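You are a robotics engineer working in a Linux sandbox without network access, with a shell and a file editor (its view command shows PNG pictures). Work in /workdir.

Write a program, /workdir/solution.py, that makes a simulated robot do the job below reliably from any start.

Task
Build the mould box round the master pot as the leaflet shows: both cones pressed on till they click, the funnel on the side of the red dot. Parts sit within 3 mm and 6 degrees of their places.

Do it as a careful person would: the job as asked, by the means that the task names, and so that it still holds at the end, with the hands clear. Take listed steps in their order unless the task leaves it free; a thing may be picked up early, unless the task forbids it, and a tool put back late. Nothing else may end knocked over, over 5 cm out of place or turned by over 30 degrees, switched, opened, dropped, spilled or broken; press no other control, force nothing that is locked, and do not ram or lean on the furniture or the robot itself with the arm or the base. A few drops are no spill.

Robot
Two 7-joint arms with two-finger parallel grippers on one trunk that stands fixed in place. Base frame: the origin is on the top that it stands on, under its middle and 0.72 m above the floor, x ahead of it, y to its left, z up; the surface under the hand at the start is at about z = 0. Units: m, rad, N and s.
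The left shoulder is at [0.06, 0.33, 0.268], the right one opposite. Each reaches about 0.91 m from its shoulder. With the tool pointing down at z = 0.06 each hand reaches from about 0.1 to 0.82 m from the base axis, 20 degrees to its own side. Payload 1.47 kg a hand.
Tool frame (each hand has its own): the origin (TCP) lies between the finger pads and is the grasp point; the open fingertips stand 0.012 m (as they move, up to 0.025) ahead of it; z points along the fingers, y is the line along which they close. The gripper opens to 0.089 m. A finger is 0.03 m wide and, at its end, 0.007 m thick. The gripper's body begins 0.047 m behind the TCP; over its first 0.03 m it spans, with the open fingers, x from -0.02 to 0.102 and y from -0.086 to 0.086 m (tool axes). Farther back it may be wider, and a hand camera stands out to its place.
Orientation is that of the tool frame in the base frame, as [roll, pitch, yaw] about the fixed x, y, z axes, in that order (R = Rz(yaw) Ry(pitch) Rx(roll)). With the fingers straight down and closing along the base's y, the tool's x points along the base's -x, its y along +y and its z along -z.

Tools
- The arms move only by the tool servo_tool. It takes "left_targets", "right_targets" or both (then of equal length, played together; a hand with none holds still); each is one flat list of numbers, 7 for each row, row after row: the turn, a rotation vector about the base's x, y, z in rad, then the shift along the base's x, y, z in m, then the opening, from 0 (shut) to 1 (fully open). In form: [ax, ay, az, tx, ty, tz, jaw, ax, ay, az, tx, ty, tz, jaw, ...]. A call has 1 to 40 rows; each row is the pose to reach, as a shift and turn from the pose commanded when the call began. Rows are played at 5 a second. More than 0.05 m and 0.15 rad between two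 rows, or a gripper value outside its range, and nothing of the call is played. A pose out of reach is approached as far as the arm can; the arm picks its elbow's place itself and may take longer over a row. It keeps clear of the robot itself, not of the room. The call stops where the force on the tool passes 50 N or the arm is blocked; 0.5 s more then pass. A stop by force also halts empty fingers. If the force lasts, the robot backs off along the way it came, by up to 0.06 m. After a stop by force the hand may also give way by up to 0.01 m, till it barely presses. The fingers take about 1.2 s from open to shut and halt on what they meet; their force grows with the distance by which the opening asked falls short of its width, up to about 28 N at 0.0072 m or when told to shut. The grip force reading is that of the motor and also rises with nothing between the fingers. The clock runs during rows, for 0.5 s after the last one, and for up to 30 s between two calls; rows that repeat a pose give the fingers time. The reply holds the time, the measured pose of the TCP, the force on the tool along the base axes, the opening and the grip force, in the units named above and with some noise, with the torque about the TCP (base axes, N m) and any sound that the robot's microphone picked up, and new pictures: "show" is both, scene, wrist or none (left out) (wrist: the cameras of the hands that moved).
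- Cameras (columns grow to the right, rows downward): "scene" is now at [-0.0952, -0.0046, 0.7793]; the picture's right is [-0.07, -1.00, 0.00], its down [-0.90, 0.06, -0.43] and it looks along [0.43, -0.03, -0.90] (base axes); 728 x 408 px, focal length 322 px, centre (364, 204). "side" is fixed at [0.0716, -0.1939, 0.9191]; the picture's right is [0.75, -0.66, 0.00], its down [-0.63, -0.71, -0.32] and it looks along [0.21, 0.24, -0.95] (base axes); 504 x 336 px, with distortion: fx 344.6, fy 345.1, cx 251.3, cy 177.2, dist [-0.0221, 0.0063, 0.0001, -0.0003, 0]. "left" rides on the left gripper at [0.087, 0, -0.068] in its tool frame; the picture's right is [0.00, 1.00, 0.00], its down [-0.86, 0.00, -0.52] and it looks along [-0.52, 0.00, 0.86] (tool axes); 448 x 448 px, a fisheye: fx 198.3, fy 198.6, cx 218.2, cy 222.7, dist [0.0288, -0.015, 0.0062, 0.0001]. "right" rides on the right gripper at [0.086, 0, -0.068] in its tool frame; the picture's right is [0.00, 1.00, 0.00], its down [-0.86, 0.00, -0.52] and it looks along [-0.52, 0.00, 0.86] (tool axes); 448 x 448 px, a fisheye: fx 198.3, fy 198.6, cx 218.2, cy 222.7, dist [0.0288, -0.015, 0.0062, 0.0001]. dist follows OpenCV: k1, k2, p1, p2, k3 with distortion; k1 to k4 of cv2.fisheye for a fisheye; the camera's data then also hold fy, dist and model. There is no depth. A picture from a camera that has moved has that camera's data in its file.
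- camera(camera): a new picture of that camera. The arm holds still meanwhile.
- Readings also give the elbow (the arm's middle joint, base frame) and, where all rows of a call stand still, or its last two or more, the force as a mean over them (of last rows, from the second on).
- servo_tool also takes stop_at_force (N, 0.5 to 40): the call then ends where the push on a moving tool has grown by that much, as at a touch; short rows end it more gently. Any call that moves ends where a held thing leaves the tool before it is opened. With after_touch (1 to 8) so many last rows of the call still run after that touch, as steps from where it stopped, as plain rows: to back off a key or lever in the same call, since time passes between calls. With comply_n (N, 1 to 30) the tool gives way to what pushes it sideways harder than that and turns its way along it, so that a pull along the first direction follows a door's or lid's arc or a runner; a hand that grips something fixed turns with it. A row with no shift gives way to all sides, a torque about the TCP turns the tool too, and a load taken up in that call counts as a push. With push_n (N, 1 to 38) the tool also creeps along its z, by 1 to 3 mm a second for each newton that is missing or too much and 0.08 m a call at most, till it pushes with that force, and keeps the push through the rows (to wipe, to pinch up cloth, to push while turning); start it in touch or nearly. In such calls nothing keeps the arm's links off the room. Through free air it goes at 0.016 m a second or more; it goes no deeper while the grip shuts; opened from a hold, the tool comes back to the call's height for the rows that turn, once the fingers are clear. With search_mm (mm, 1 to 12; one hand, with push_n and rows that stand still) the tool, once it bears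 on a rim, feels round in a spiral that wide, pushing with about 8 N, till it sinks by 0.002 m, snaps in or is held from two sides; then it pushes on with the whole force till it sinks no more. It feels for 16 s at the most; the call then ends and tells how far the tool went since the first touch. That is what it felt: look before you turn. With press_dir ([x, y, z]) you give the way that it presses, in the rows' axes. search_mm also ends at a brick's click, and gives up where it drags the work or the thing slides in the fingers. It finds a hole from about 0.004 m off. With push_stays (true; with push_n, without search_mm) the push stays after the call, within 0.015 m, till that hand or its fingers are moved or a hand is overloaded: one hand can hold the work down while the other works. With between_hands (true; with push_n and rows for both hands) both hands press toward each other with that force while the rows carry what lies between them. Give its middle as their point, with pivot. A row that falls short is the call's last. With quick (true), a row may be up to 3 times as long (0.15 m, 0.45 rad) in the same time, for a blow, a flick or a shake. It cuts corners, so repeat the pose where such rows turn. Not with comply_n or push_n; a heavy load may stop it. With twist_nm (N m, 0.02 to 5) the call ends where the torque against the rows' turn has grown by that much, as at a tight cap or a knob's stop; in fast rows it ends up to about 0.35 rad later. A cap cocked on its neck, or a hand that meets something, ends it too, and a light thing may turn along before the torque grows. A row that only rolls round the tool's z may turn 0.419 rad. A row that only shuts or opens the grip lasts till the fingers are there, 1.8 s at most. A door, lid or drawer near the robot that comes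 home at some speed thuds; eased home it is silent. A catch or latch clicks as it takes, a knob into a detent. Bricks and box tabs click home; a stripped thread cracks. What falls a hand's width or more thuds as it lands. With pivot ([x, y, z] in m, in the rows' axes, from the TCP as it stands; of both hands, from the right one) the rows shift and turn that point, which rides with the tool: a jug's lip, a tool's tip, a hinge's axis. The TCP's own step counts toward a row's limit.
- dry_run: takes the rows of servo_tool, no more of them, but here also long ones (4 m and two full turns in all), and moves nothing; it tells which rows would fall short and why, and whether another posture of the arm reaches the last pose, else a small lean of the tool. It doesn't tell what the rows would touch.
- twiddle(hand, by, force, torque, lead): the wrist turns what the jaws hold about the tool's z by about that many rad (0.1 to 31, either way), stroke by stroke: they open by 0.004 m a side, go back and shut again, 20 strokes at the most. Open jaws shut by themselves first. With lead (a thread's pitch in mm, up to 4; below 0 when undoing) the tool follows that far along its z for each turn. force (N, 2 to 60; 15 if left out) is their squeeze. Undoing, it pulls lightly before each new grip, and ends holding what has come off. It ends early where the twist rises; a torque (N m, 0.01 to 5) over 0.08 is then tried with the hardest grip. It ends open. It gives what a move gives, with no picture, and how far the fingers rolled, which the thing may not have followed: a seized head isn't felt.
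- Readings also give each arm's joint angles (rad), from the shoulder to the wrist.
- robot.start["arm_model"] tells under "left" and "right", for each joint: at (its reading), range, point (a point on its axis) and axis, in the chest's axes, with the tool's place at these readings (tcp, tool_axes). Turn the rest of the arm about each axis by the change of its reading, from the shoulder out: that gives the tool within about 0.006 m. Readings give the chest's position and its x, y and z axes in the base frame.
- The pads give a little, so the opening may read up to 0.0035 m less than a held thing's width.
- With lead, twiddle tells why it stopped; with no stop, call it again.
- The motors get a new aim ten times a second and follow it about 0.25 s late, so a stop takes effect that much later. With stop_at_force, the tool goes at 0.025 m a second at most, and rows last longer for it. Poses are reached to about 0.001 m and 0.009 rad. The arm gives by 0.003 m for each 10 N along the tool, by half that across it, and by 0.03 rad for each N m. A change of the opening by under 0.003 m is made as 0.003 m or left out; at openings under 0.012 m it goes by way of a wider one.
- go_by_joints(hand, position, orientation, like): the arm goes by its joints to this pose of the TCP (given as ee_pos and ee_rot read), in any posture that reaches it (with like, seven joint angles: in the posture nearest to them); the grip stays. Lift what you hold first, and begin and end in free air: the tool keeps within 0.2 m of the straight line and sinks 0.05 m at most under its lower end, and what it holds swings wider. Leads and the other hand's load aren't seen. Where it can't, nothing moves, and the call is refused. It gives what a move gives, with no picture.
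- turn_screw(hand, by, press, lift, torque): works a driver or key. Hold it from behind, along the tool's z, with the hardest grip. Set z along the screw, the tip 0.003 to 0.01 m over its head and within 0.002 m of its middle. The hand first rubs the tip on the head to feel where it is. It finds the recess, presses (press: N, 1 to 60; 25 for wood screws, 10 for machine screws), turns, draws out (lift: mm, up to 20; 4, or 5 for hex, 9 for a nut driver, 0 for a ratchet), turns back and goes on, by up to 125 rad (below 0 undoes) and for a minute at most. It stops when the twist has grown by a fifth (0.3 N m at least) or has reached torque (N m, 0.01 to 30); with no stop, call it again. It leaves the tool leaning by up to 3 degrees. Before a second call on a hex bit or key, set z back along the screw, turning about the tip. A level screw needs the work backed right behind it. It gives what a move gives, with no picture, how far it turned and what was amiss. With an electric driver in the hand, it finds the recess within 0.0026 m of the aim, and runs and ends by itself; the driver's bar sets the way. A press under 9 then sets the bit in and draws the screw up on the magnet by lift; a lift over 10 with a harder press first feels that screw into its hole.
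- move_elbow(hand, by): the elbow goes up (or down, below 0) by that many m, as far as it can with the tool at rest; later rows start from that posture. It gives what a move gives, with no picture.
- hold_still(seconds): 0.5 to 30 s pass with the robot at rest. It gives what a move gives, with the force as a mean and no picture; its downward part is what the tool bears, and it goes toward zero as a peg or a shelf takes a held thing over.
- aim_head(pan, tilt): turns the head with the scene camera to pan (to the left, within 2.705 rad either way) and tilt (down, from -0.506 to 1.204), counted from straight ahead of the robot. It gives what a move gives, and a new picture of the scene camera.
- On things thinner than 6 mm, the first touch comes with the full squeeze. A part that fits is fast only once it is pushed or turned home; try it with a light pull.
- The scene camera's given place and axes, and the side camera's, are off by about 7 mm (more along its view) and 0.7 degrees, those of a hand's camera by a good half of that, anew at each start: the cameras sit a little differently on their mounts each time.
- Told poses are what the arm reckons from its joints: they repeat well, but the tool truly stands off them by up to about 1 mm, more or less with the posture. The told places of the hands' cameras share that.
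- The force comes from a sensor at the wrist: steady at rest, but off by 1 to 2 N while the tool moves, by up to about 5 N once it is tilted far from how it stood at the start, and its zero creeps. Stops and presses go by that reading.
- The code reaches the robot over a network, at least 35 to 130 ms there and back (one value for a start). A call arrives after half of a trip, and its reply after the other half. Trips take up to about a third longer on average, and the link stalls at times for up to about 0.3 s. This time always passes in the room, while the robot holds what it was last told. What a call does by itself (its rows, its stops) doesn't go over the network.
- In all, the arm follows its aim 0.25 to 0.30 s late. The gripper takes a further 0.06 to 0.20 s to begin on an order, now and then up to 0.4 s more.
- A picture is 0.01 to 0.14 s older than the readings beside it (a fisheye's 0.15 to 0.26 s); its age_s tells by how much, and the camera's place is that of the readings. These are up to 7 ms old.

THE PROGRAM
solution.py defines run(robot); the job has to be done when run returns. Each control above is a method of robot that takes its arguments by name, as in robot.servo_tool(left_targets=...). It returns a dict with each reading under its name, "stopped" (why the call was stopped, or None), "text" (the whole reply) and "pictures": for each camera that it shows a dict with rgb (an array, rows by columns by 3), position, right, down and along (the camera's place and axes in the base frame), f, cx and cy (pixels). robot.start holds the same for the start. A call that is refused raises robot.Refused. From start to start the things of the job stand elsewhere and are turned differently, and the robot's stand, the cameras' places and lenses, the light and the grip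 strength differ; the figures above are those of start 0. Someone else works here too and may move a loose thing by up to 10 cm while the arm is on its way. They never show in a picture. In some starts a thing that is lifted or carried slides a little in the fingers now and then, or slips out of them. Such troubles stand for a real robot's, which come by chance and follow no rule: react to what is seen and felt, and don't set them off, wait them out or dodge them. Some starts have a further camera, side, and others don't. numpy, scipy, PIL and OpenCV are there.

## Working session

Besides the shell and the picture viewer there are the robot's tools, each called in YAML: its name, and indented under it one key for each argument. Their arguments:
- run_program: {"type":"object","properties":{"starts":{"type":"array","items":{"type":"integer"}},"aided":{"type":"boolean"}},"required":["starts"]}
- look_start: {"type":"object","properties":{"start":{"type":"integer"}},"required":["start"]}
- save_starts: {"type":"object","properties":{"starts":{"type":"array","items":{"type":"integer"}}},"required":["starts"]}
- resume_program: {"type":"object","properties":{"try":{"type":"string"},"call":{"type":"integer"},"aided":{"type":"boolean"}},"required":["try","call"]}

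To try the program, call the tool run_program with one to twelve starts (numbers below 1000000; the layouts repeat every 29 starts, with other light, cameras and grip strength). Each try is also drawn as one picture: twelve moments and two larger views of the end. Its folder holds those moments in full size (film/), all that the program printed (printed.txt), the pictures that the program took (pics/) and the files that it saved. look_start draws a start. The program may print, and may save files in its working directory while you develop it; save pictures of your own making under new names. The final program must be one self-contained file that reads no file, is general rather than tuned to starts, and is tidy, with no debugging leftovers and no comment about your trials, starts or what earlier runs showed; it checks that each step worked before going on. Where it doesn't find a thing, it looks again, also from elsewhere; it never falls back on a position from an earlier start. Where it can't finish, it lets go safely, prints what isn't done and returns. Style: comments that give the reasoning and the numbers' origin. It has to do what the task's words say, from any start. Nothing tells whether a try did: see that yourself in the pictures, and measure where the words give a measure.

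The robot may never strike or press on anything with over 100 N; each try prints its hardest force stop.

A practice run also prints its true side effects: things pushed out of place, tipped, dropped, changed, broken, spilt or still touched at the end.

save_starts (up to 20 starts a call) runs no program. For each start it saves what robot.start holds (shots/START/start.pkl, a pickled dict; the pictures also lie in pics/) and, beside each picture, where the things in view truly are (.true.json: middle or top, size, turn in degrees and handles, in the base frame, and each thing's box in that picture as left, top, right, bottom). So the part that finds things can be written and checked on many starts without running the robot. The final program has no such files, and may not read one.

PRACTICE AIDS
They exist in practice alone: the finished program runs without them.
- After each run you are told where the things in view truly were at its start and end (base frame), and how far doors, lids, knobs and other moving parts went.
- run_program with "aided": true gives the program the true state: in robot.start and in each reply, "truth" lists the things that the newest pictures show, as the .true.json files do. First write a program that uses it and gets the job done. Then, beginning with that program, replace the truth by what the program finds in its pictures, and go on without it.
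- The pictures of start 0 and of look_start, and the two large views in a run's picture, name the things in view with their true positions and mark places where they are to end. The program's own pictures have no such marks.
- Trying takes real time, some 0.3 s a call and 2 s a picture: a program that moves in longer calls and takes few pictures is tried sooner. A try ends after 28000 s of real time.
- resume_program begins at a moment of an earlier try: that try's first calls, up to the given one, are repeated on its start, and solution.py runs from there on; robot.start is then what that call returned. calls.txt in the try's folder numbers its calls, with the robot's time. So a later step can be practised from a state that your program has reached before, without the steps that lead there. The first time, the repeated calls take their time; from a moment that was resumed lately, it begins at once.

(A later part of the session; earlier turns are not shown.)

View /workdir/runs/061_start166/head.png

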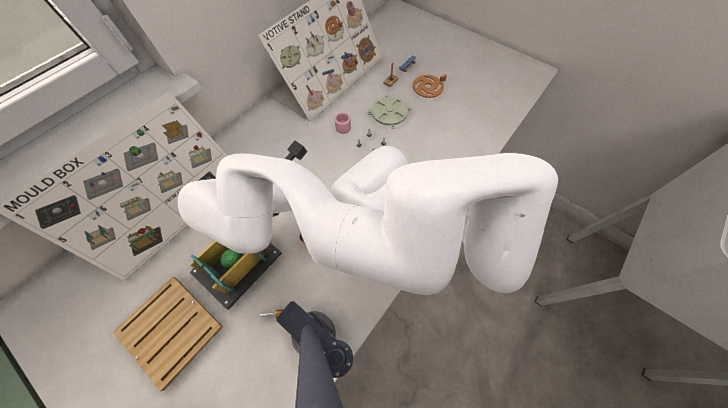

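View /workdir/runs/061_start166/film.png

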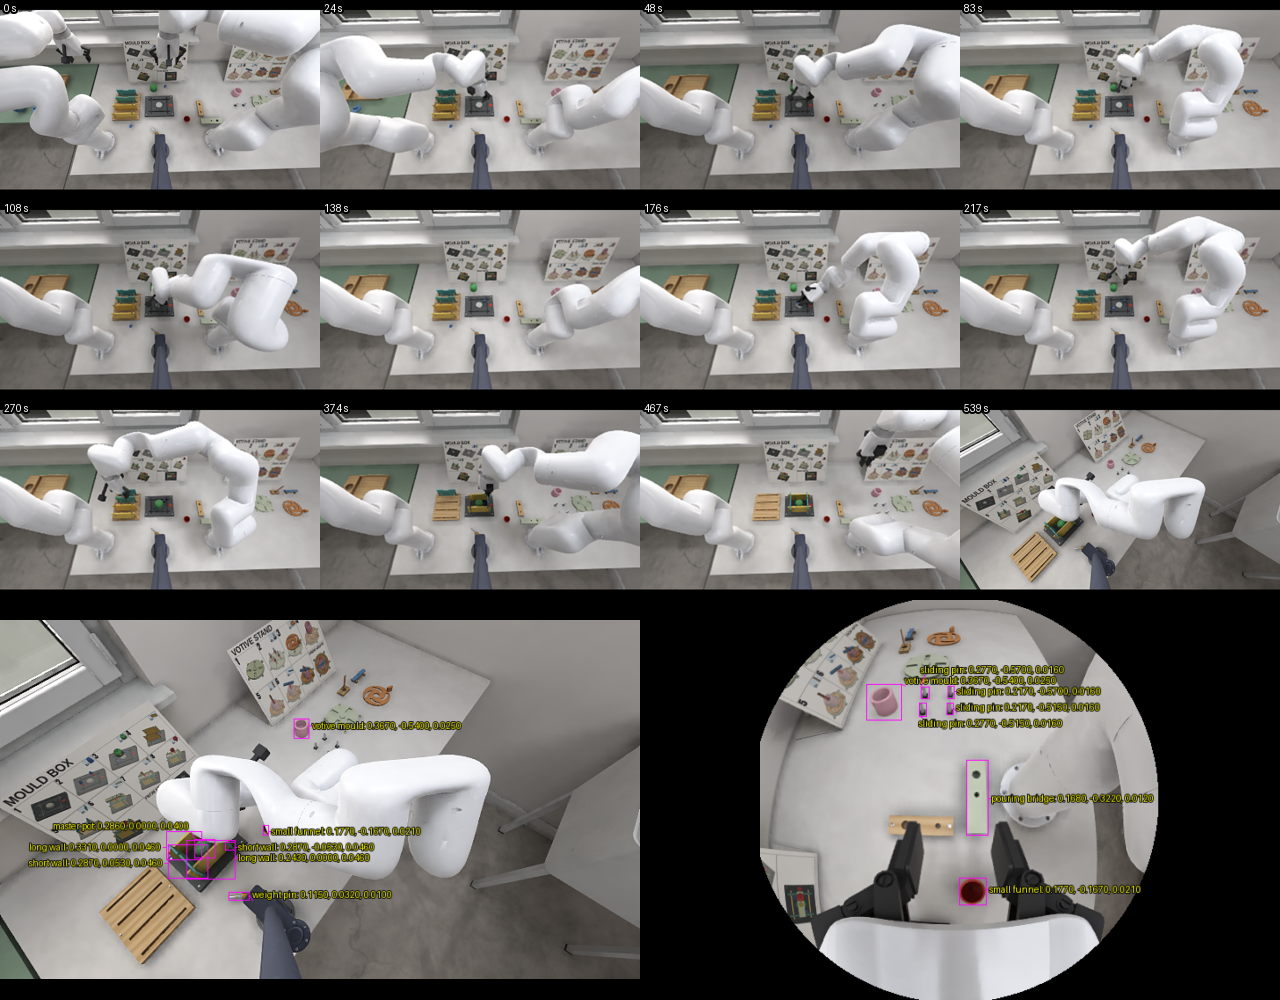

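```bash
cd /workdir && cat src/c_arm.py && cat src/c_bench.py
```

```text
# --------------------------------------------------------------------------- the arms

class Trouble(Exception):
    """Something did not go as planned; the message says what."""


# A picture with nothing usable in it can leave the sums without data: that is trouble too.
MISHAPS = (Trouble, ArithmeticError, IndexError, ValueError, cv2.error)


class Link:
    """The robot and its latest readings."""

    def __init__(self, robot):
        self.robot, self.readings = robot, dict(robot.start)
        self.clicked = False        # a cone was heard to snap on, and not to pop off since
        self.popped = False         # one was heard to pop off, and none to snap on since

    def call(self, control, **arguments):
        try:
            reply = getattr(self.robot, control)(**arguments)
        except self.robot.Refused as refusal:
            raise Trouble(f"{control} was refused ({refusal})") from refusal
        if control != "dry_run":
            self.readings.update(reply)
        heard = str(reply.get("heard"))
        if "snap" in heard or "pop" in heard:
            self.clicked, self.popped = "snap" in heard, "snap" not in heard
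        trace_call(self, control, arguments, reply)  #DBG
        return reply

    def picture(self, camera):
        return self.call("camera", camera=camera)["pictures"][camera]


ROW_SHIFT, ROW_TURN, MOST_ROWS = 0.04, 0.125, 40     # a row may make 0.05 m and 0.15 rad at most
HAND_CAMERA = frame((0.0865, 0, -0.068), (0, -31.1 * DEG, 0)) @ spot(yaw=np.pi / 2)     # as described
# From the arm model: shoulder to elbow to wrist, the angle of the forearm's axis to that line,
# and the way on from the wrist, first across the tool's z and then along it, to the TCP.
UPPER_ARM, FOREARM, FOREARM_CRANK, WRIST_LINK, WRIST_BEHIND = 0.298, 0.351, 12.7 * DEG, 0.076, 0.247
# The forearm from the wrist back, with y along the wrist's hinge: first its fork, then its tube.
FOREARM_BOXES = np.array([((-45, -90, -130), (45, 90, 45)), ((-50, -50, -350), (50, 50, -130))]) * MM
GRIPPER_CORNERS = np.array([(0, 40, -15), (0, -40, -15), (55, 0, -75)]) * MM     # fingers and camera

# A held part: its pose in the tool frame, and the fingers' opening when they took it.
Load = namedtuple("Load", "shape held width")


def line(start, end, shift=ROW_SHIFT, turn=ROW_TURN):
    """Poses from just after `start` to `end`, a row apart."""
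    count = max(1, int(np.ceil((apart(start, end) / (shift, turn)).max())))
    return [between(start, end, (k + 1) / count) for k in range(count)]


class Arm:
    """One arm, moved by absolute poses, with its fingers and its camera."""

    def __init__(self, link, name):
        self.link, self.name = link, name
        self.side = 1 if name == "left" else -1
        self.shoulder = np.array([0.06, 0.33 * self.side, 0.268])
        # Parked, the arm points outward: above everything on the table, out of the scene
        # camera's way, and with its elbow and its shoulder's housing turned from the work.
        self.park = tool_pose((-0.03, 0.84 * self.side, 0.34), 1.75 * self.side)
        self.ready = tool_pose((0.36, 0.33 * self.side, 0.33), 0)       # straight ahead of the shoulder
        self.mount = HAND_CAMERA
        self.jaw = 1.0
        self.aim = None         # the pose last commanded, unless a stop has replaced it
        self.load = None

    def reading(self, key):
        return np.array(self.link.readings[f"{self.name}_{key}"], float)

    @property
    def pose(self):
        return frame(self.reading("ee_pos"), Rotation.from_euler("xyz", self.reading("ee_rot")).as_rotvec())

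    @property
    def opening(self):
        return float(self.reading("opening"))

    @property
    def wrist_joints(self):
        """Twist, bend and roll, counted as `posture` counts them; the right arm mirrors the left."""
        return self.reading("joint angles")[4:] * (-self.side, 1, self.side)

    @property
    def is_pressing(self):
        return self.aim is not None and apart(self.aim, self.pose)[0] > 2 * MM

    def rows(self, base, path):
        """The servo's flat list; turns beyond half a turn carry on without a jump."""
        rows, last = [], np.zeros(3)
        for pose in path:
            turn = turn_between(base, pose)
            last = min(turn, turn - 2 * np.pi * unit(turn), key=lambda choice: norm(choice - last))
            rows += [*last, *(pose[:3, 3] - base[:3, 3]), self.jaw]
        return {f"{self.name}_targets": [float(number) for number in rows]}

    def play(self, path, **options):
        """Follow poses that are a row apart; returns why it stopped, if it did.

        No call turns as far as half a turn, where a rotation vector would jump.
        """
        base = self.pose
        if self.is_pressing:
            # Rows count from the commanded pose, which lies deeper while the tool presses.
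            base, path = self.aim, line(self.aim, path[0]) + path[1:]
        while path:
            count = sum(1 for _ in itertools.takewhile(lambda pose: apart(base, pose)[1] < 2.8, path[:MOST_ROWS]))
            reply = self.link.call("servo_tool", **self.rows(base, path[:count]), **options)
            base, path = path[count - 1], path[count:]
            stopped = reply["stopped"] or ("out of reach" if "out of reach" in reply["text"] else None)
            self.aim = None if stopped else base
            # The thinnest part is 6 mm thick: half of that tells that it is gone or has swung round.
            if self.load and (abs(self.opening - self.load.width) > 3 * MM or "left the tool" in str(stopped)):
                raise Trouble("it slipped")
            if stopped:
                return stopped
        return None

    def follow(self, path):
        """Move through free air, where any stop is a mishap."""
        stopped = self.play(path)
        if apart(self.pose, path[-1])[0] > (0.003 if stopped else 0.01):
            raise Trouble(f"the {self.name} arm did not get there ({stopped})")

    def move(self, target, shift=ROW_SHIFT):
        self.follow(line(self.pose, target, shift))

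    def settle(self, target):
        """Friction leaves the arm up to a millimetre off, as its readings show: make that up."""
        for _ in range(3):
            if (apart(self.pose, target) < (0.3 * MM, 0.003)).all():
                break
            self.move(target)

    def feel(self, target, force, shift=3 * MM):
        """Move slowly till the target or a touch; tells whether it touched."""
        return bool(self.play(line(self.pose, target, shift), stop_at_force=force))

    def grip(self, opening):
        """Open or shut.  Pressure is taken off first, or the freed tool would spring ahead."""
        if self.is_pressing:
            self.play([self.pose] * 2)
        self.jaw = float(np.clip(opening / FULL_OPENING, 0, 1))
        self.play([self.pose] * 2)

    def look(self):
        """A picture from this hand; it waits a moment, as pictures are up to 0.26 s old."""
        self.play([self.pose])
        trace_look(self)  #DBG
        return View(self.link.picture(self.name), self.pose, self.mount, self.opening)

    def reaches(self, *legs):
        """Ask the robot whether it could follow some paths in turn from where it stands."""
        stride = sum(map(len, legs)) // (MOST_ROWS - len(legs)) + 1
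        path = [pose for leg in legs for pose in leg[::-stride][::-1]]
        try:
            return "every row is in reach" in self.link.call("dry_run", **self.rows(self.pose, path))["text"]
        except Trouble:
            return False

    def is_wound_up(self):
        """Whether the servo has let the elbow sink aside or flipped the wrist."""
        upper_twist, (twist, bend, _) = self.reading("joint angles")[2], self.wrist_joints
        return abs(upper_twist) > 1.1 or abs(twist - self.posture(self.pose)[1]) > 1.2 or bend < 0.1

    def is_near(self, pose):
        return apart(self.pose, pose)[0] < 0.02

    def go_plainly(self, pose):
        """Go by the joints to a pose with the fingers down, into the posture with the elbow straight up.

        The servo would share such a wide swing between two joints, and so twist the elbow aside.
        """
        self.aim = None
        self.link.call("go_by_joints", hand=self.name, position=pose[:3, 3].tolist(),
                       orientation=Rotation.from_matrix(pose[:3, :3]).as_euler("xyz").tolist(),
                       like=[-self.side * float(self.polar(pose)[1]), -0.2, 0, 1.9, 0, 1.4, 0])
        if not self.is_near(pose):
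            raise Trouble(f"the {self.name} arm was stopped on its way")

    def polar(self, tool):
        """A tool pose as radius and bearing from the shoulder, height, roll, and two leans.

        The roll is the heading less the bearing.  It is about what the last joint has to
        give, so a move that changes it evenly never winds that joint past its stop.
        """
        offset, heading = tool[:3, 3] - self.shoulder, azimuth(upright(tool)[:3, 0])
        return np.array([norm(offset[:2]), azimuth(offset), tool[2, 3], wrap(heading - azimuth(offset)),
                         *carry(spot(yaw=-heading), lean_turn(tool))[:2]])

    def swing(self, start, end):
        """Poses a row apart on an arc round the shoulder, flattened toward the room's wall."""
        first, last = self.polar(start), self.polar(end)
        if apart(start, self.pose)[1] < 1e-6:       # near half a turn, only the joint tells which way round
            joint = self.wrist_joints[2]
            first[3] = joint + wrap(first[3] - joint)
        poses = []
        for radius, bearing, height, roll, *lean in np.linspace(first, last, 60):
            position = self.shoulder * (1, 1, 0) + radius * level(bearing) + UP * height
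            position[0] = min(position[0], max(start[0, 3], end[0, 3], 0.42))
            poses.append(spot(*position, bearing + roll) @ frame(turn=(*lean, 0)) @ FINGERS_DOWN)
        rows = np.cumsum([0] + [(apart(*pair) / (ROW_SHIFT, ROW_TURN)).max() for pair in zip(poses, poses[1:])])
        marks = np.interp(np.linspace(0, rows[-1], int(rows[-1]) + 2)[1:], rows, np.arange(60))
        return [between(poses[int(mark)], poses[min(int(mark) + 1, 59)], mark % 1) for mark in marks]

    def posture(self, tool, sunk=False):
        """The arm with its elbow up: the wrist's place from the shoulder, and the last three joints.

        Left to the servo, the elbow is `sunk` to where the tool leans, which spares the wrist its twist.
        """
        fingers = tool[:3, 2]
        up = -fingers if sunk else UP
        wrist = last_joint = carry(tool, -UP * WRIST_BEHIND) - self.shoulder
        for _ in range(3):
            reach, out = norm(wrist), unit(wrist)
            cosine = (reach ** 2 + FOREARM ** 2 - UPPER_ARM ** 2) / (2 * reach * FOREARM)
            dip = np.arccos(np.clip(cosine, -1, 1)) + FOREARM_CRANK
            forearm = out * np.cos(dip) - unit(up - (up @ out) * out) * np.sin(dip)
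            wrist = last_joint - WRIST_LINK * unit(forearm - (forearm @ fingers) * fingers)
        hinge, elbow = unit(np.cross(forearm, fingers)), unit(np.cross(up, out))
        twist = np.arctan2(np.cross(elbow, hinge) @ forearm, elbow @ hinge)
        return wrist, twist, np.arccos(np.clip(forearm @ fingers, -1, 1)), azimuth(forearm @ tool[:3, :3])

    def strain(self, tool):
        """How awkward a pose is: 0 is easy, from 3 on it is hardly reached.

        The wrist can be 0.63 m from the shoulder at most, its joints end at about 3 rad, and it
        flips when straight.  The robot keeps a wrist 0.2 m from the axes of both pedestals, a
        gripper 0.11 m, and both of them 0.1 m from the trunk's.
        """
        wrist, twist, bend, roll = self.posture(tool)
        own, other = self.shoulder[:2], self.shoulder[:2] * (1, -1)
        hand, joint = carry(tool, GRIPPER_CORNERS)[:, :2], carry(tool, -UP * WRIST_BEHIND)[:2]
        excess = [(norm(wrist) - 0.59) / 0.015, (abs(twist) - 1.6) / 0.3, (abs(roll) - 2.2) / 0.4,
                  (0.45 - bend) / 0.15, (bend - 2.1) / 0.15,
                  (0.25 - norm(joint - own)) / 0.016, (0.26 - norm(own + wrist[:2] - other)) / 0.02,
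                  (0.135 - min(norm(hand - own).min(), norm(hand - other).min())) / 0.008,
                  (0.115 - norm(hand).min()) / 0.01, (0.15 - norm(joint)) / 0.015]
        return np.maximum(excess, 0).sum()


# --------------------------------------------------------------------------- the map

# How well a loose thing is known: as a patch of colour, by a fit, or by a fit from above.
# From the side, a lying cone can have the outline of a standing one.
GLIMPSED, FITTED, SURE = range(3)


class Loose:
    """A loose thing as last seen."""

    def __init__(self, shape, pose, grade=GLIMPSED):
        self.shape, self.pose, self.grade = shape, pose, grade

    @property
    def centre(self):
        return carry(self.pose, colour_centre(self.shape))


KIT = {LONG_WALL: 2, SHORT_WALL: 2, POT: 1, BRIDGE: 1, FUNNEL: 1, CONE: 2, PIN: 1, HOLDER: 1}
# Things that show a part's colour too, if only as a fringe.
ALIKE = {PIN: (RACK, LONG_WALL), HOLDER: (RACK, LONG_WALL, PIN), BRIDGE: (POT, *WALLS),
         LONG_WALL: (PIN,), SHORT_WALL: (POT,)}
# The fingers and their ribs are steered by close measurement and may pass nearer than the rest.
LEEWAY = np.array([5, 5, 3, 3] + [0] * 9) * MM
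LEAST_ROOM = 5.5 * MM   # the map's error of 2 to 3 mm, and about half the pitch of an obstacle's points
SILL = 0.37             # the room's wall is 0.42 m behind the plate's middle; its sill juts out


class Bench:
    """What is known of the table: the fixed things, the parts built in, the loose things."""

    def __init__(self):
        self.plate = self.rack = self.leaflet = None
        self.built = {}         # by step: (shape, its pose in the plate's frame)
        self.loose = []
        self.tumbled = set()    # the shapes of which one may lie in any way at all

    def on_plate(self):
        """What stands on the plate, in its frame."""
        return [(BOSS, np.eye(4)), *((PEG, peg) for peg in PEGS), *self.built.values()]

    @property
    def braced(self):
        """The long walls can lean in their grooves till a short one is slotted across them."""
        return any(shape is SHORT_WALL for shape, _ in self.built.values())

    def things(self, without=None):
        """Everything as (shape, pose)."""
        things = [(COLUMN, spot(x, y)) for x, y in ((0, 0), (0.06, 0.33), (0.06, -0.33))]
        if self.plate is not None:
            things += [(PLATE, self.plate), *((shape, self.plate @ seat) for shape, seat in self.on_plate())]
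        if self.rack is not None:
            things.append((RACK, self.rack))
        if self.leaflet is not None:
            things.append((LEAFLET, self.leaflet @ LEAFLET_SHEET))
        return things + [(thing.shape, thing.pose) for thing in self.loose if thing is not without]

    def of(self, shape):
        return [thing for thing in self.loose if thing.shape is shape]

    def free_slots(self, shape):
        """The poses in the rack's empty slots for a wall."""
        slots = [self.rack @ slot for wall, slot in RACK_SLOTS if wall is shape]
        return [slot for slot in slots
                if all(apart(thing.pose, slot)[0] > 0.02 or thing.grade < SURE for thing in self.of(shape))]

    def gaps(self, pose, boxes, things):
        """How far each of some boxes is from the table, the room's wall and the things."""
        gaps, back = np.minimum(lowest_points(pose, boxes), AMPLE), inverse(pose)
        if self.plate is not None:
            gaps = np.minimum(gaps, self.plate[0, 3] + SILL + lowest_points(pose, boxes, level(np.pi)))
        for shape, place in things:
            if box_distances(boxes, carry(back @ place, shape.middle)).min() < shape.radius + AMPLE:
                gaps = np.minimum(gaps, clearances(inverse(place) @ pose, boxes, shape.skin))
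        return gaps

    def crowding(self, tool, opening, things):
        """A cost that grows as the gripper nears things: 0 with room to spare, inf without room."""
        room = self.gaps(tool, gripper_boxes(opening), things) + LEEWAY
        return np.inf if room.min() < LEAST_ROOM else np.maximum(1 - room / 0.014, 0).sum() * 2

    def floor_under(self, point):
        """The height of the level surface at a point: table, plate, boss or rack."""
        levels = [shape.high[2] for shape, pose in ((PLATE, self.plate), (BOSS, self.plate), (RACK, self.rack))
                  if pose is not None and (np.abs(carry(inverse(pose), point)[:2]) < shape.high[:2]).all()]
        return max(levels, default=0.0)

    def blobs(self, view, shape):
        """The patches of a part's colour that nothing well known accounts for."""
        known = [thing for thing in self.things() if thing[0] in (LEAFLET, *ALIKE.get(shape, ()))]
        known += [(other, self.plate @ seat) for other, seat in (RED_DOT, *self.built.values())
                  if other.tint == shape.tint]
        known += [(shape, thing.pose) for thing in self.of(shape) if thing.grade == SURE]
        height = carry(resting(shape, RESTS[shape][0], 0), colour_centre(shape))[2]
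        blobs = view.blobs(shape.tint, height, *np.array(AREAS[shape]) * 1e-4, known)
        # Beyond these bounds lie the floor, the neighbouring kit and the side table.
        return [blob for blob in blobs
                if abs(blob[:, 1].mean() - self.plate[1, 3]) < 0.47 and -0.03 < blob[:, 0].mean() < 0.75]

    def survey(self, view):
        """Bring the loose things up to date with a picture."""
        for shape, count in KIT.items():
            if shape in WALLS and shape not in self.tumbled:
                continue
            self.loose = [thing for thing in self.loose if not (thing.shape is shape and self.misses(view, thing))]
            vague = [thing for thing in self.loose if thing.grade == GLIMPSED]      # these may be 3 cm off
            for blob in sorted(self.blobs(view, shape), key=len):
                new = self.sighting(view, shape, blob)
                same = [old for old in self.of(shape) if old.grade < SURE and norm(new.centre - old.centre)
                        < max(shape.radius * 0.6, 0.03 if old in vague and new.grade > GLIMPSED else 0.014)]
                if all(new.grade >= old.grade for old in same):
                    self.loose = [thing for thing in self.loose if thing not in same] + [new]
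            # With all parts of a kind accounted for, older fits and mere glimpses are mistakes.
            count -= sum(other is shape for other, _ in self.built.values())
            ranked = sorted(self.of(shape)[::-1], key=lambda thing: -thing.grade)
            if sum(thing.grade > GLIMPSED for thing in ranked) >= count:
                self.loose = [thing for thing in self.loose if thing not in ranked[count:]]

    def sighting(self, view, shape, blob):
        """Fit a patch that is near and well inside the picture; just note any other."""
        pixels = view.pixels(blob)
        floor = self.floor_under(view.on_level(pixels.mean(0), 0.025))
        pose = resting(shape, RESTS[shape][0], main_axis(blob), floor)
        centre = carry(pose, colour_centre(shape))
        glimpse = Loose(shape, shifted(pose, view.on_level(pixels.mean(0), centre[2]) - centre))
        ring = glimpse.centre + 0.7 * shape.radius * np.array([level(k * np.pi / 4) for k in range(8)])
        if (shape in WALLS or view.bend is None or not view.shows(ring).all()
                or norm(glimpse.centre - view.eye) > 0.15 + 4 * shape.radius):
            return glimpse
        fit = identify(view, shape, blob, floor, self.round_about(shape))
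        if fit.merit < POOR_FIT:
            return glimpse
        steep = unit(view.eye - glimpse.centre)[2] > np.cos(22 * DEG)
        if steep: trace_fit("sure", fit)  #DBG
        sure = steep and fit.merit > GOOD_FIT and shape not in self.tumbled
        return Loose(shape, fit.pose, SURE if sure else FITTED)

    def round_about(self, shape, without=None):
        """Everything but the loose things that might be the very part that is being looked for."""
        doubtful = [thing.pose for thing in self.loose
                    if thing.grade == GLIMPSED or thing.shape is shape and thing.grade < SURE]
        return [thing for thing in self.things(without) if not any(thing[1] is pose for pose in doubtful)]

    def misses(self, view, thing):
        """Whether a close picture gives a clear sight of a thing's place, and hardly of its colour."""
        if view.bend is None or norm(thing.centre - view.eye) > 0.3:
            return False
        skin = thing.shape.skin[coloured(thing.shape, thing.shape.skin)]
        points = carry(thing.pose, 0.7 * skin[::len(skin) // 40 + 1] + 0.3 * colour_centre(thing.shape))
        clear = view.shows(points)
        for shape, pose in self.things(without=thing):
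            clear &= ~shape.blocks(carry(inverse(pose), view.eye), carry(inverse(pose), points))
        return clear.mean() > 0.5 and view.sample(view.mask(thing.shape.tint), points[None, clear]).mean() < 0.15
```

```bash
cd /workdir && sed -n 1,330p src/d_hands.py
```

```text
# --------------------------------------------------------------------------- ways to take a part

# Where the pads pinch a part: the point (x, z) between them, the part's axis along which they
# close, and the width there (mm).  First those with which it can be built in, then those that
# only serve to move it aside or to hand it over.
PINCHES = {CONE: ([(0, 10, "y", 15)], []),
           POT: ([(0, 24, "y", 51)], []),
           PIN: ([(0, 50, "y", 20)], [(0, 18, "y", 6.6), (0, 30, "z", 60)]),
           FUNNEL: ([(0, 36, "y", 40)], []),
           BRIDGE: ([(x, 16, "y", 34) for x in (0, 15, -15, 30, -30)],
                    [(x, z, "y", 34) for x in (45, -45, 58, -58) for z in (16, 22)]
                    + [(x, 16, "z", 16) for x in (20, -20)]),
           LONG_WALL: ([(x, 70, "y", 6) for x in (0, 15, -15, 28, -28, 40, -40, 54, -54)],
                       [(0, 14, "y", 6), (58, 20, "y", 6), (-58, 20, "y", 6)]
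                       + [(x, 42, "z", 84) for x in (20, -20, 44, -44)]),
           SHORT_WALL: ([(x, 64, "y", 6) for x in (0, 12, -12, 26, -26)],
                        [(0, 14, "y", 6), (49, 63, "y", 6), (-49, 63, "y", 6)]
                        + [(x, 42, "z", 84) for x in (28, -28, 44, -44)])}
# That point's place on the pads (along their x and back from the tip, mm) and the tilts of the
# tool (degrees, the best first), for a part that stands, or lies and is to be stood up.
STANDING = {CONE: (0, 4, [0, 15]), LONG_WALL: (0, 12, [0, 20, -15, 40, -30, 60]), SHORT_WALL: (0, 10, [0, 20, -15, 40])}
LYING = {CONE: (-10, 6, [-5, 0, 5]), PIN: (-7, 8, [-13, -7, 0, 7]), FUNNEL: (0, 9, [-10, 0, -20, 10]),
         POT: (0, 12, [-20, -10, -28])}
# To touch a part: the tool's tilt, and the place on the fingertips (mm along their x) that touches.
FINGERTIPS = [(0, 0), (0, 10), (0, -10), (30, -15), (55, -15)]
HEADINGS = np.arange(0, 360, 15) * DEG
SPARE = 16 * MM         # the open fingers leave this much more than a part's width
HOVER = 0.06            # from here a hand looks at the part before it goes down to it

Grasp = namedtuple("Grasp", "cost tool width opening")


def lies(pose):
    return abs(pose[2, 2]) < 0.7


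def opening_to_leave(shape, width):
    """Beside the bridge, the long walls leave the fingers only half the usual room."""
    return min(width + (SPARE / 2 if shape is BRIDGE else SPARE), FULL_OPENING)


def closing_lines(shape, pose, axis, anyhow):
    """The directions along which the fingers may close; a steep one would put a finger underneath."""
    if shape is CONE and anyhow:        # it is about as long as it is thick
        return map(level, HEADINGS)
    if shape.spun and axis == "y":
        lines = [pose[:3, :3] @ level(angle) for angle in HEADINGS]
    else:
        lines = [sign * pose[:3, "xyz".index(axis)] for sign in (1, -1)]
    return [line for line in lines if abs(line[2]) < (0.85 if not shape.spun else 0.3 if anyhow else 0.2)]


def grasps(shape, pose, floor, anyhow=False):
    """Ways to take a part as it rests; `anyhow` adds those with which it can't be built in."""
    best_pad, from_tip, tilts = (LYING if lies(pose) else STANDING).get(shape, (0, 9, [0, 20, -15, 40, -25, 55]))
    pinches, pads = PINCHES[shape][0], [best_pad]
    if anyhow:
        pinches, best_pad, tilts = pinches + PINCHES[shape][1], 0, [0, 25, -15, 45, -25, 60]
        pads = [0, 4, -4, 8, -8, 12, -12] if shape is CONE else [0, 6, -6, 11, -11]
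    for x, z, axis, width in pinches:
        point, width = carry(pose, np.array([x, 0, z]) * MM), width * MM
        for across in closing_lines(shape, pose, axis, anyhow):
            if shape is CONE and anyhow:
                width = np.ptp(carry(pose, shape.ridges[:, 0]) @ across)
            down = unit(across * across[2] - UP)
            square = from_axes(np.cross(across, down), across, down, point)
            for (rank, tilt), pad in itertools.product(enumerate(tilts), pads):
                tool = square @ frame(turn=(0, tilt * DEG, 0)) @ frame((-pad * MM, 0, from_tip * MM - tip_ahead(width)))
                cost = 0.5 * rank + abs(x) / 25 + abs(pad - best_pad) / 20 + 4 * abs(across[2])
                for spare, extra in ((SPARE, 0), (SPARE / 2, 1.5)):
                    opening = min(width + spare, FULL_OPENING)
                    tips = min(lowest_points(tool, gripper_boxes(gap)[:4]).min() for gap in (width, opening))
                    lift = max(0, floor + 1.5 * MM - tips) / -down[2]
                    if lift < (from_tip - 3 * shape.spun) * MM:     # the pads must pass a round part's middle
                        yield Grasp(cost + extra, backed(tool, lift), width, opening)


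def takeovers(shape, giver, width):
    """The grasps, in a part's frame, that keep clear of a gripper that holds it."""
    for grasp in sorted(grasps(shape, np.eye(4), -1), key=lambda grasp: grasp.cost):
        if grasp.opening > grasp.width + 0.9 * SPARE and all(
                gap_between((raised(grasp.tool, back), grasp.opening), (giver, width + 6 * MM)) > 3.5 * MM
                for back in (0, 0.015, 0.03, 0.05)):
            yield grasp


def all_round(pose):
    """A round part's pose at each heading."""
    return [turned(pose, UP * heading, pose[:3, 3]) for heading in HEADINGS]


# --------------------------------------------------------------------------- getting about

PASSING_ROOM = 0.012    # on the move the arm lags, and strays from its line by some millimetres
MEETING = np.array([0.33, 0, 0.24])     # where the hands meet: clear of trunk, box and leaflet


def stepped_out(tool):
    """A shoulder overhangs its pedestal: from below it, a hand has to come out level before it can rise."""
    return shifted(tool, 0.05 * unit((MEETING - tool[:3, 3]) * (1, 1, 0)))


class Mover:
    """Both arms, and how they get about among the things of the bench."""

    def __init__(self, robot):
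        self.link = Link(robot)
        self.arms = [Arm(self.link, name) for name in ("left", "right")]
        self.bench = Bench()

    def other(self, arm):
        return self.arms[arm is self.arms[0]]

    def is_clear(self, arm, tool, opening, load, things):
        """Whether an arm may pass through a pose."""
        bodies = [(tool, gripper_boxes(opening))] + ([(tool @ load.held, load.shape.box)] if load else [])
        return (all(self.bench.gaps(*body, things).min() >= PASSING_ROOM for body in bodies)
                and self.forearm_has_room(tool, arm.posture(tool, sunk=True)))

    def forearm_has_room(self, tool, posture):
        """Behind a leaning tool, the forearm comes down among the things of the table."""
        if not leans(tool):
            return True
        *_, bend, roll = posture
        forearm = tool @ spot(z=-WRIST_BEHIND, yaw=roll) @ frame((-WRIST_LINK, 0, 0), (0, bend, 0))
        things = [thing for thing in self.bench.things() if thing[0] is not COLUMN]
        return self.bench.gaps(forearm, FOREARM_BOXES, things).min() >= PASSING_ROOM

    def approach(self, arm, path, tool):
        """Follow a path to above a pose; tells whether the forearm lets the arm go on down to it."""
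        arm.follow(path)
        # With the wrist bent backward, a higher elbow would only bring the wrist lower.
        if not self.forearm_has_room(tool, arm.wrist_joints) and arm.wrist_joints[1] > 0:
            trace("ELBOW", arm.reading("elbow"), arm.reading("joint angles"))  #DBG
            self.link.call("move_elbow", hand=arm.name, by=UPPER_ARM)
            trace("   now", arm.reading("elbow"), arm.reading("joint angles"))  #DBG
        if not self.forearm_has_room(tool, arm.wrist_joints): trace("ELBOW no room", arm.reading("joint angles"))  #DBG
        return self.forearm_has_room(tool, arm.wrist_joints)

    def leg(self, arm, start, end, opening, load, things):
        """A clear way between two poses, as low as may be: up, round the shoulder, down; or None.

        At a height of 0.36 m even a hanging wall clears the leaflet, the tallest thing here.
        """
        lowest = max(start[2, 3], end[2, 3])
        for height in np.arange(lowest, max(lowest, 0.36) + 0.01, 0.025):
            first, last = (raised(pose, height - pose[2, 3]) for pose in (start, end))
            arc = arm.swing(first, last)
            if all(self.is_clear(arm, pose, opening, load, things) for pose in arc):
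                # The corners are repeated, as the arm lags and would cut them.
                return [*line(start, first), first, *arc, last, *line(last, end)]
        return None

    def routes(self, arm, start, end, opening, load, things):
        """Clear ways to a pose, the easiest first.

        A wrist that leans while it swings can pass through its straight posture and flip, so
        it may stay upright on the way.  Cramped places are best reached low, from out in front.
        """
        low, high = sorted((start, end), key=lambda pose: pose[2, 3])
        choices = [[]]
        for height in [high[2, 3] + 0.02, 0.2] if load and high[2, 3] < 0.16 else [0.2]:
            front = np.array([0.32, 0.1 * arm.side, height])
            choices += [[shifted(low, front - low[:3, 3])], [tool_pose(front, -0.7 * arm.side)]]
        if arm.strain(low) > 1:
            choices.append([stepped_out(low)])
        steep = [upright(pose) for pose in (start, end) if leans(pose)]
        if steep:
            choices += [steep, steep[:1], steep[1:]][:2 * len(steep) - 1]

        def cost(corners):
            arc = [pose for pair in zip(corners, corners[1:]) for pose in arm.swing(*pair)]
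            height = max(corner[2, 3] for corner in corners) if load else 0     # a load may fall
            return max(map(arm.strain, arc[::2])) + 0.03 * len(arc) + 15 * height

        for corners in sorted(([start, *vias, end] for vias in choices), key=cost):
            legs = [self.leg(arm, *pair, opening, load, things) for pair in zip(corners, corners[1:])]
            if all(legs) and all(self.is_clear(arm, via, opening, load, things) for via in corners[1:-1]):
                if load and load.width: trace(f"   route vias {len(corners) - 2} rows {sum(map(len, legs))} top {max(pose[2, 3] for pose in sum(legs, [])):.3f}")  #DBG
                yield sum(legs, [])

    def way_to(self, arm, end, opening, things, *then):
        """A clear path to a pose from which the arm could also follow some further paths, or None."""
        return next((path for path in self.routes(arm, arm.pose, end, opening, arm.load, things)
                     if arm.reaches(path, *then)), None)

    def park(self, arm):
        if arm.is_near(arm.park):
            return
        if not arm.is_near(arm.ready):
            path = self.way_to(arm, arm.ready, arm.opening, self.bench.things())
            if path:
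                arm.follow(path)
            else:
                self.feel_way_out(arm)
        trace("park", arm.name, arm.reading("joint angles"))  #DBG
        arm.go_plainly(arm.park)

    def feel_way_out(self, arm):
        """With no clear path known, rise by touch to where the arm may go by its joints."""
        for _ in range(3):
            trace("WAYOUT", show(arm.pose))  #DBG
            arm.feel(raised(arm.pose, max(0, 0.33 - arm.pose[2, 3])), 10, 5 * MM)
            if arm.pose[2, 3] > 0.2:
                return
            arm.feel(stepped_out(arm.pose), 4, 5 * MM)
        raise Trouble(f"the {arm.name} arm has no clear way out")

    def call_up(self, arm):
        """Have an arm ready for work, in a plain posture."""
        if not arm.load and arm.is_wound_up():
            trace("unwind", arm.name, arm.reading("joint angles"))  #DBG
            self.park(arm)
        if arm.is_near(arm.park):
            arm.go_plainly(arm.ready)

    def make_way(self, arm):
        """One arm works at a time."""
        self.park(self.other(arm))
        self.call_up(arm)

    def effort(self, arm, tool):
        """The cost of a pose to an arm: its strain, and a little for the way there."""
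        here, there = arm.polar(arm.pose), arm.polar(tool)
        return arm.strain(tool) + 0.2 * abs(here[3] - there[3]) + 1.5 * apart(arm.pose, tool)[0]

    def go_to_best(self, arms, tools, hover, opening, costs=0):
        """Go to above the best of some tool poses; returns the arm and that pose's index."""
        things = self.bench.things()
        costs = np.add(costs, [self.bench.crowding(tool, opening, things) for tool in tools])
        options = [(self.effort(arm, tool) + costs[k], k, arm) for arm in arms for k, tool in enumerate(tools)]
        roomy = ((k, arm) for cost, k, arm in sorted(options, key=lambda option: option[0])
                 if cost < np.inf and self.forearm_has_room(tools[k], arm.posture(tools[k])))
        for k, arm in itertools.islice(roomy, 24):
            self.make_way(arm)
            above = raised(tools[k], hover)
            path = self.way_to(arm, above, opening, things, line(above, tools[k]))
            if path:
                arm.jaw = arm.jaw if arm.load else opening / FULL_OPENING
                if self.approach(arm, path, tools[k]):
                    return arm, k
        raise Trouble("no clear pose is in reach")

    def go_to_see(self, arms, point, height, ahead, headings):
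        """Bring a camera to a height over a point and so far ahead of it; returns the arm.

        Where that is cramped, it may be higher, farther back, or tilted to look straight down.
        """
        tools, costs = [], []
        for heading, more, back, tilt in itertools.product(headings, (0, 0.04, 0.08), (0, 0.05), (0, 30)):
            tool = tool_pose(point + UP * (height + more) + level(heading) * (ahead - back), heading, tilt * DEG)
            tools.append(tool @ frame(-HAND_CAMERA[:3, 3]))
            costs.append(more * 50 + back * 40 + tilt / 20)
        return self.go_to_best(arms, tools, 0, FULL_OPENING, costs)[0]

    def go_over(self, point, height):
        return self.go_to_see(self.arms, point, height, 0.02, HEADINGS[::2])

    def look(self, arm):
        view = arm.look()
        self.bench.survey(view)
        trace_view(self, view)  #DBG
        return view

    def look_round(self, arms, point, height):
        """Pictures of a point from three sides, or as many as can be reached."""
        views, bearing = [], azimuth(point - arms[0].shoulder)
        for roll, rise in ((1.7, 0), (0, 0.05), (-1.7, 0)):
            with contextlib.suppress(Trouble):
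                headings = bearing + roll + np.array([0, 0.3, -0.3])
                views.append(self.go_to_see(arms, point, height + rise, 0.066, headings).look())
        return views


# --------------------------------------------------------------------------- finding parts

class Finder(Mover):
    """Finds a part and makes sure how it lies."""

    def __init__(self, robot):
        super().__init__(robot)
        self.mirages = []       # places where a close look showed no such part

    def searches(self, shape):
        """Look farther each time: with the scene camera, then with the hands all over the table."""
        yield
        self.bench.tumbled.add(shape)
        for arm in self.arms:
            self.park(arm)
        self.bench.survey(View(self.link.picture("scene")))
        yield
        middle = self.bench.plate[:3, 3]
        for point in [middle, *(np.array([x, middle[1] + y, 0]) for x, side in ((0.17, 1), (0.42, -1))
                                for y in np.array([-0.33, -0.11, 0.11, 0.33]) * side)]:
            with contextlib.suppress(Trouble):
                self.look(self.go_over(point, 0.23))
            yield
        self.mirages = []

    def locate(self, shape):
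        """The part of a kind to take next: one that has fallen, else a well known one near the plate."""
        bench = self.bench

        def rank(thing):
            later = thing.grade == SURE if shape in bench.tumbled else thing.grade == GLIMPSED
            return later, norm(thing.centre - bench.plate[:3, 3])

        def is_mirage(thing):
            return thing.grade < SURE and any(norm(thing.centre - place) < 0.02 for place in self.mirages)

        for _ in self.searches(shape):
            things = [thing for thing in bench.of(shape) if not is_mirage(thing)]
            if things:
                return min(things, key=rank)
        raise Trouble("it was not found")

    def examine(self, thing, seats):
        """Make sure of a thing by a look from above, and if that leaves doubt, from all sides.

        The camera comes as near as the fingers, 80 mm ahead of it, and the thing's size allow.
        """
        bench, shape = self.bench, thing.shape
        height = 0.19 if shape in WALLS else 0.13
        on_box = norm((thing.centre - bench.plate[:3, 3])[:2]) < PLATE.radius + 0.01
        if shape in bench.tumbled and on_box:
            height += max(0, *(seat[2, 3] + part.high[2] - thing.centre[2] for part, seat in bench.on_plate()))
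        for more in (0, 0.03):
            if thing.grade == SURE:
```

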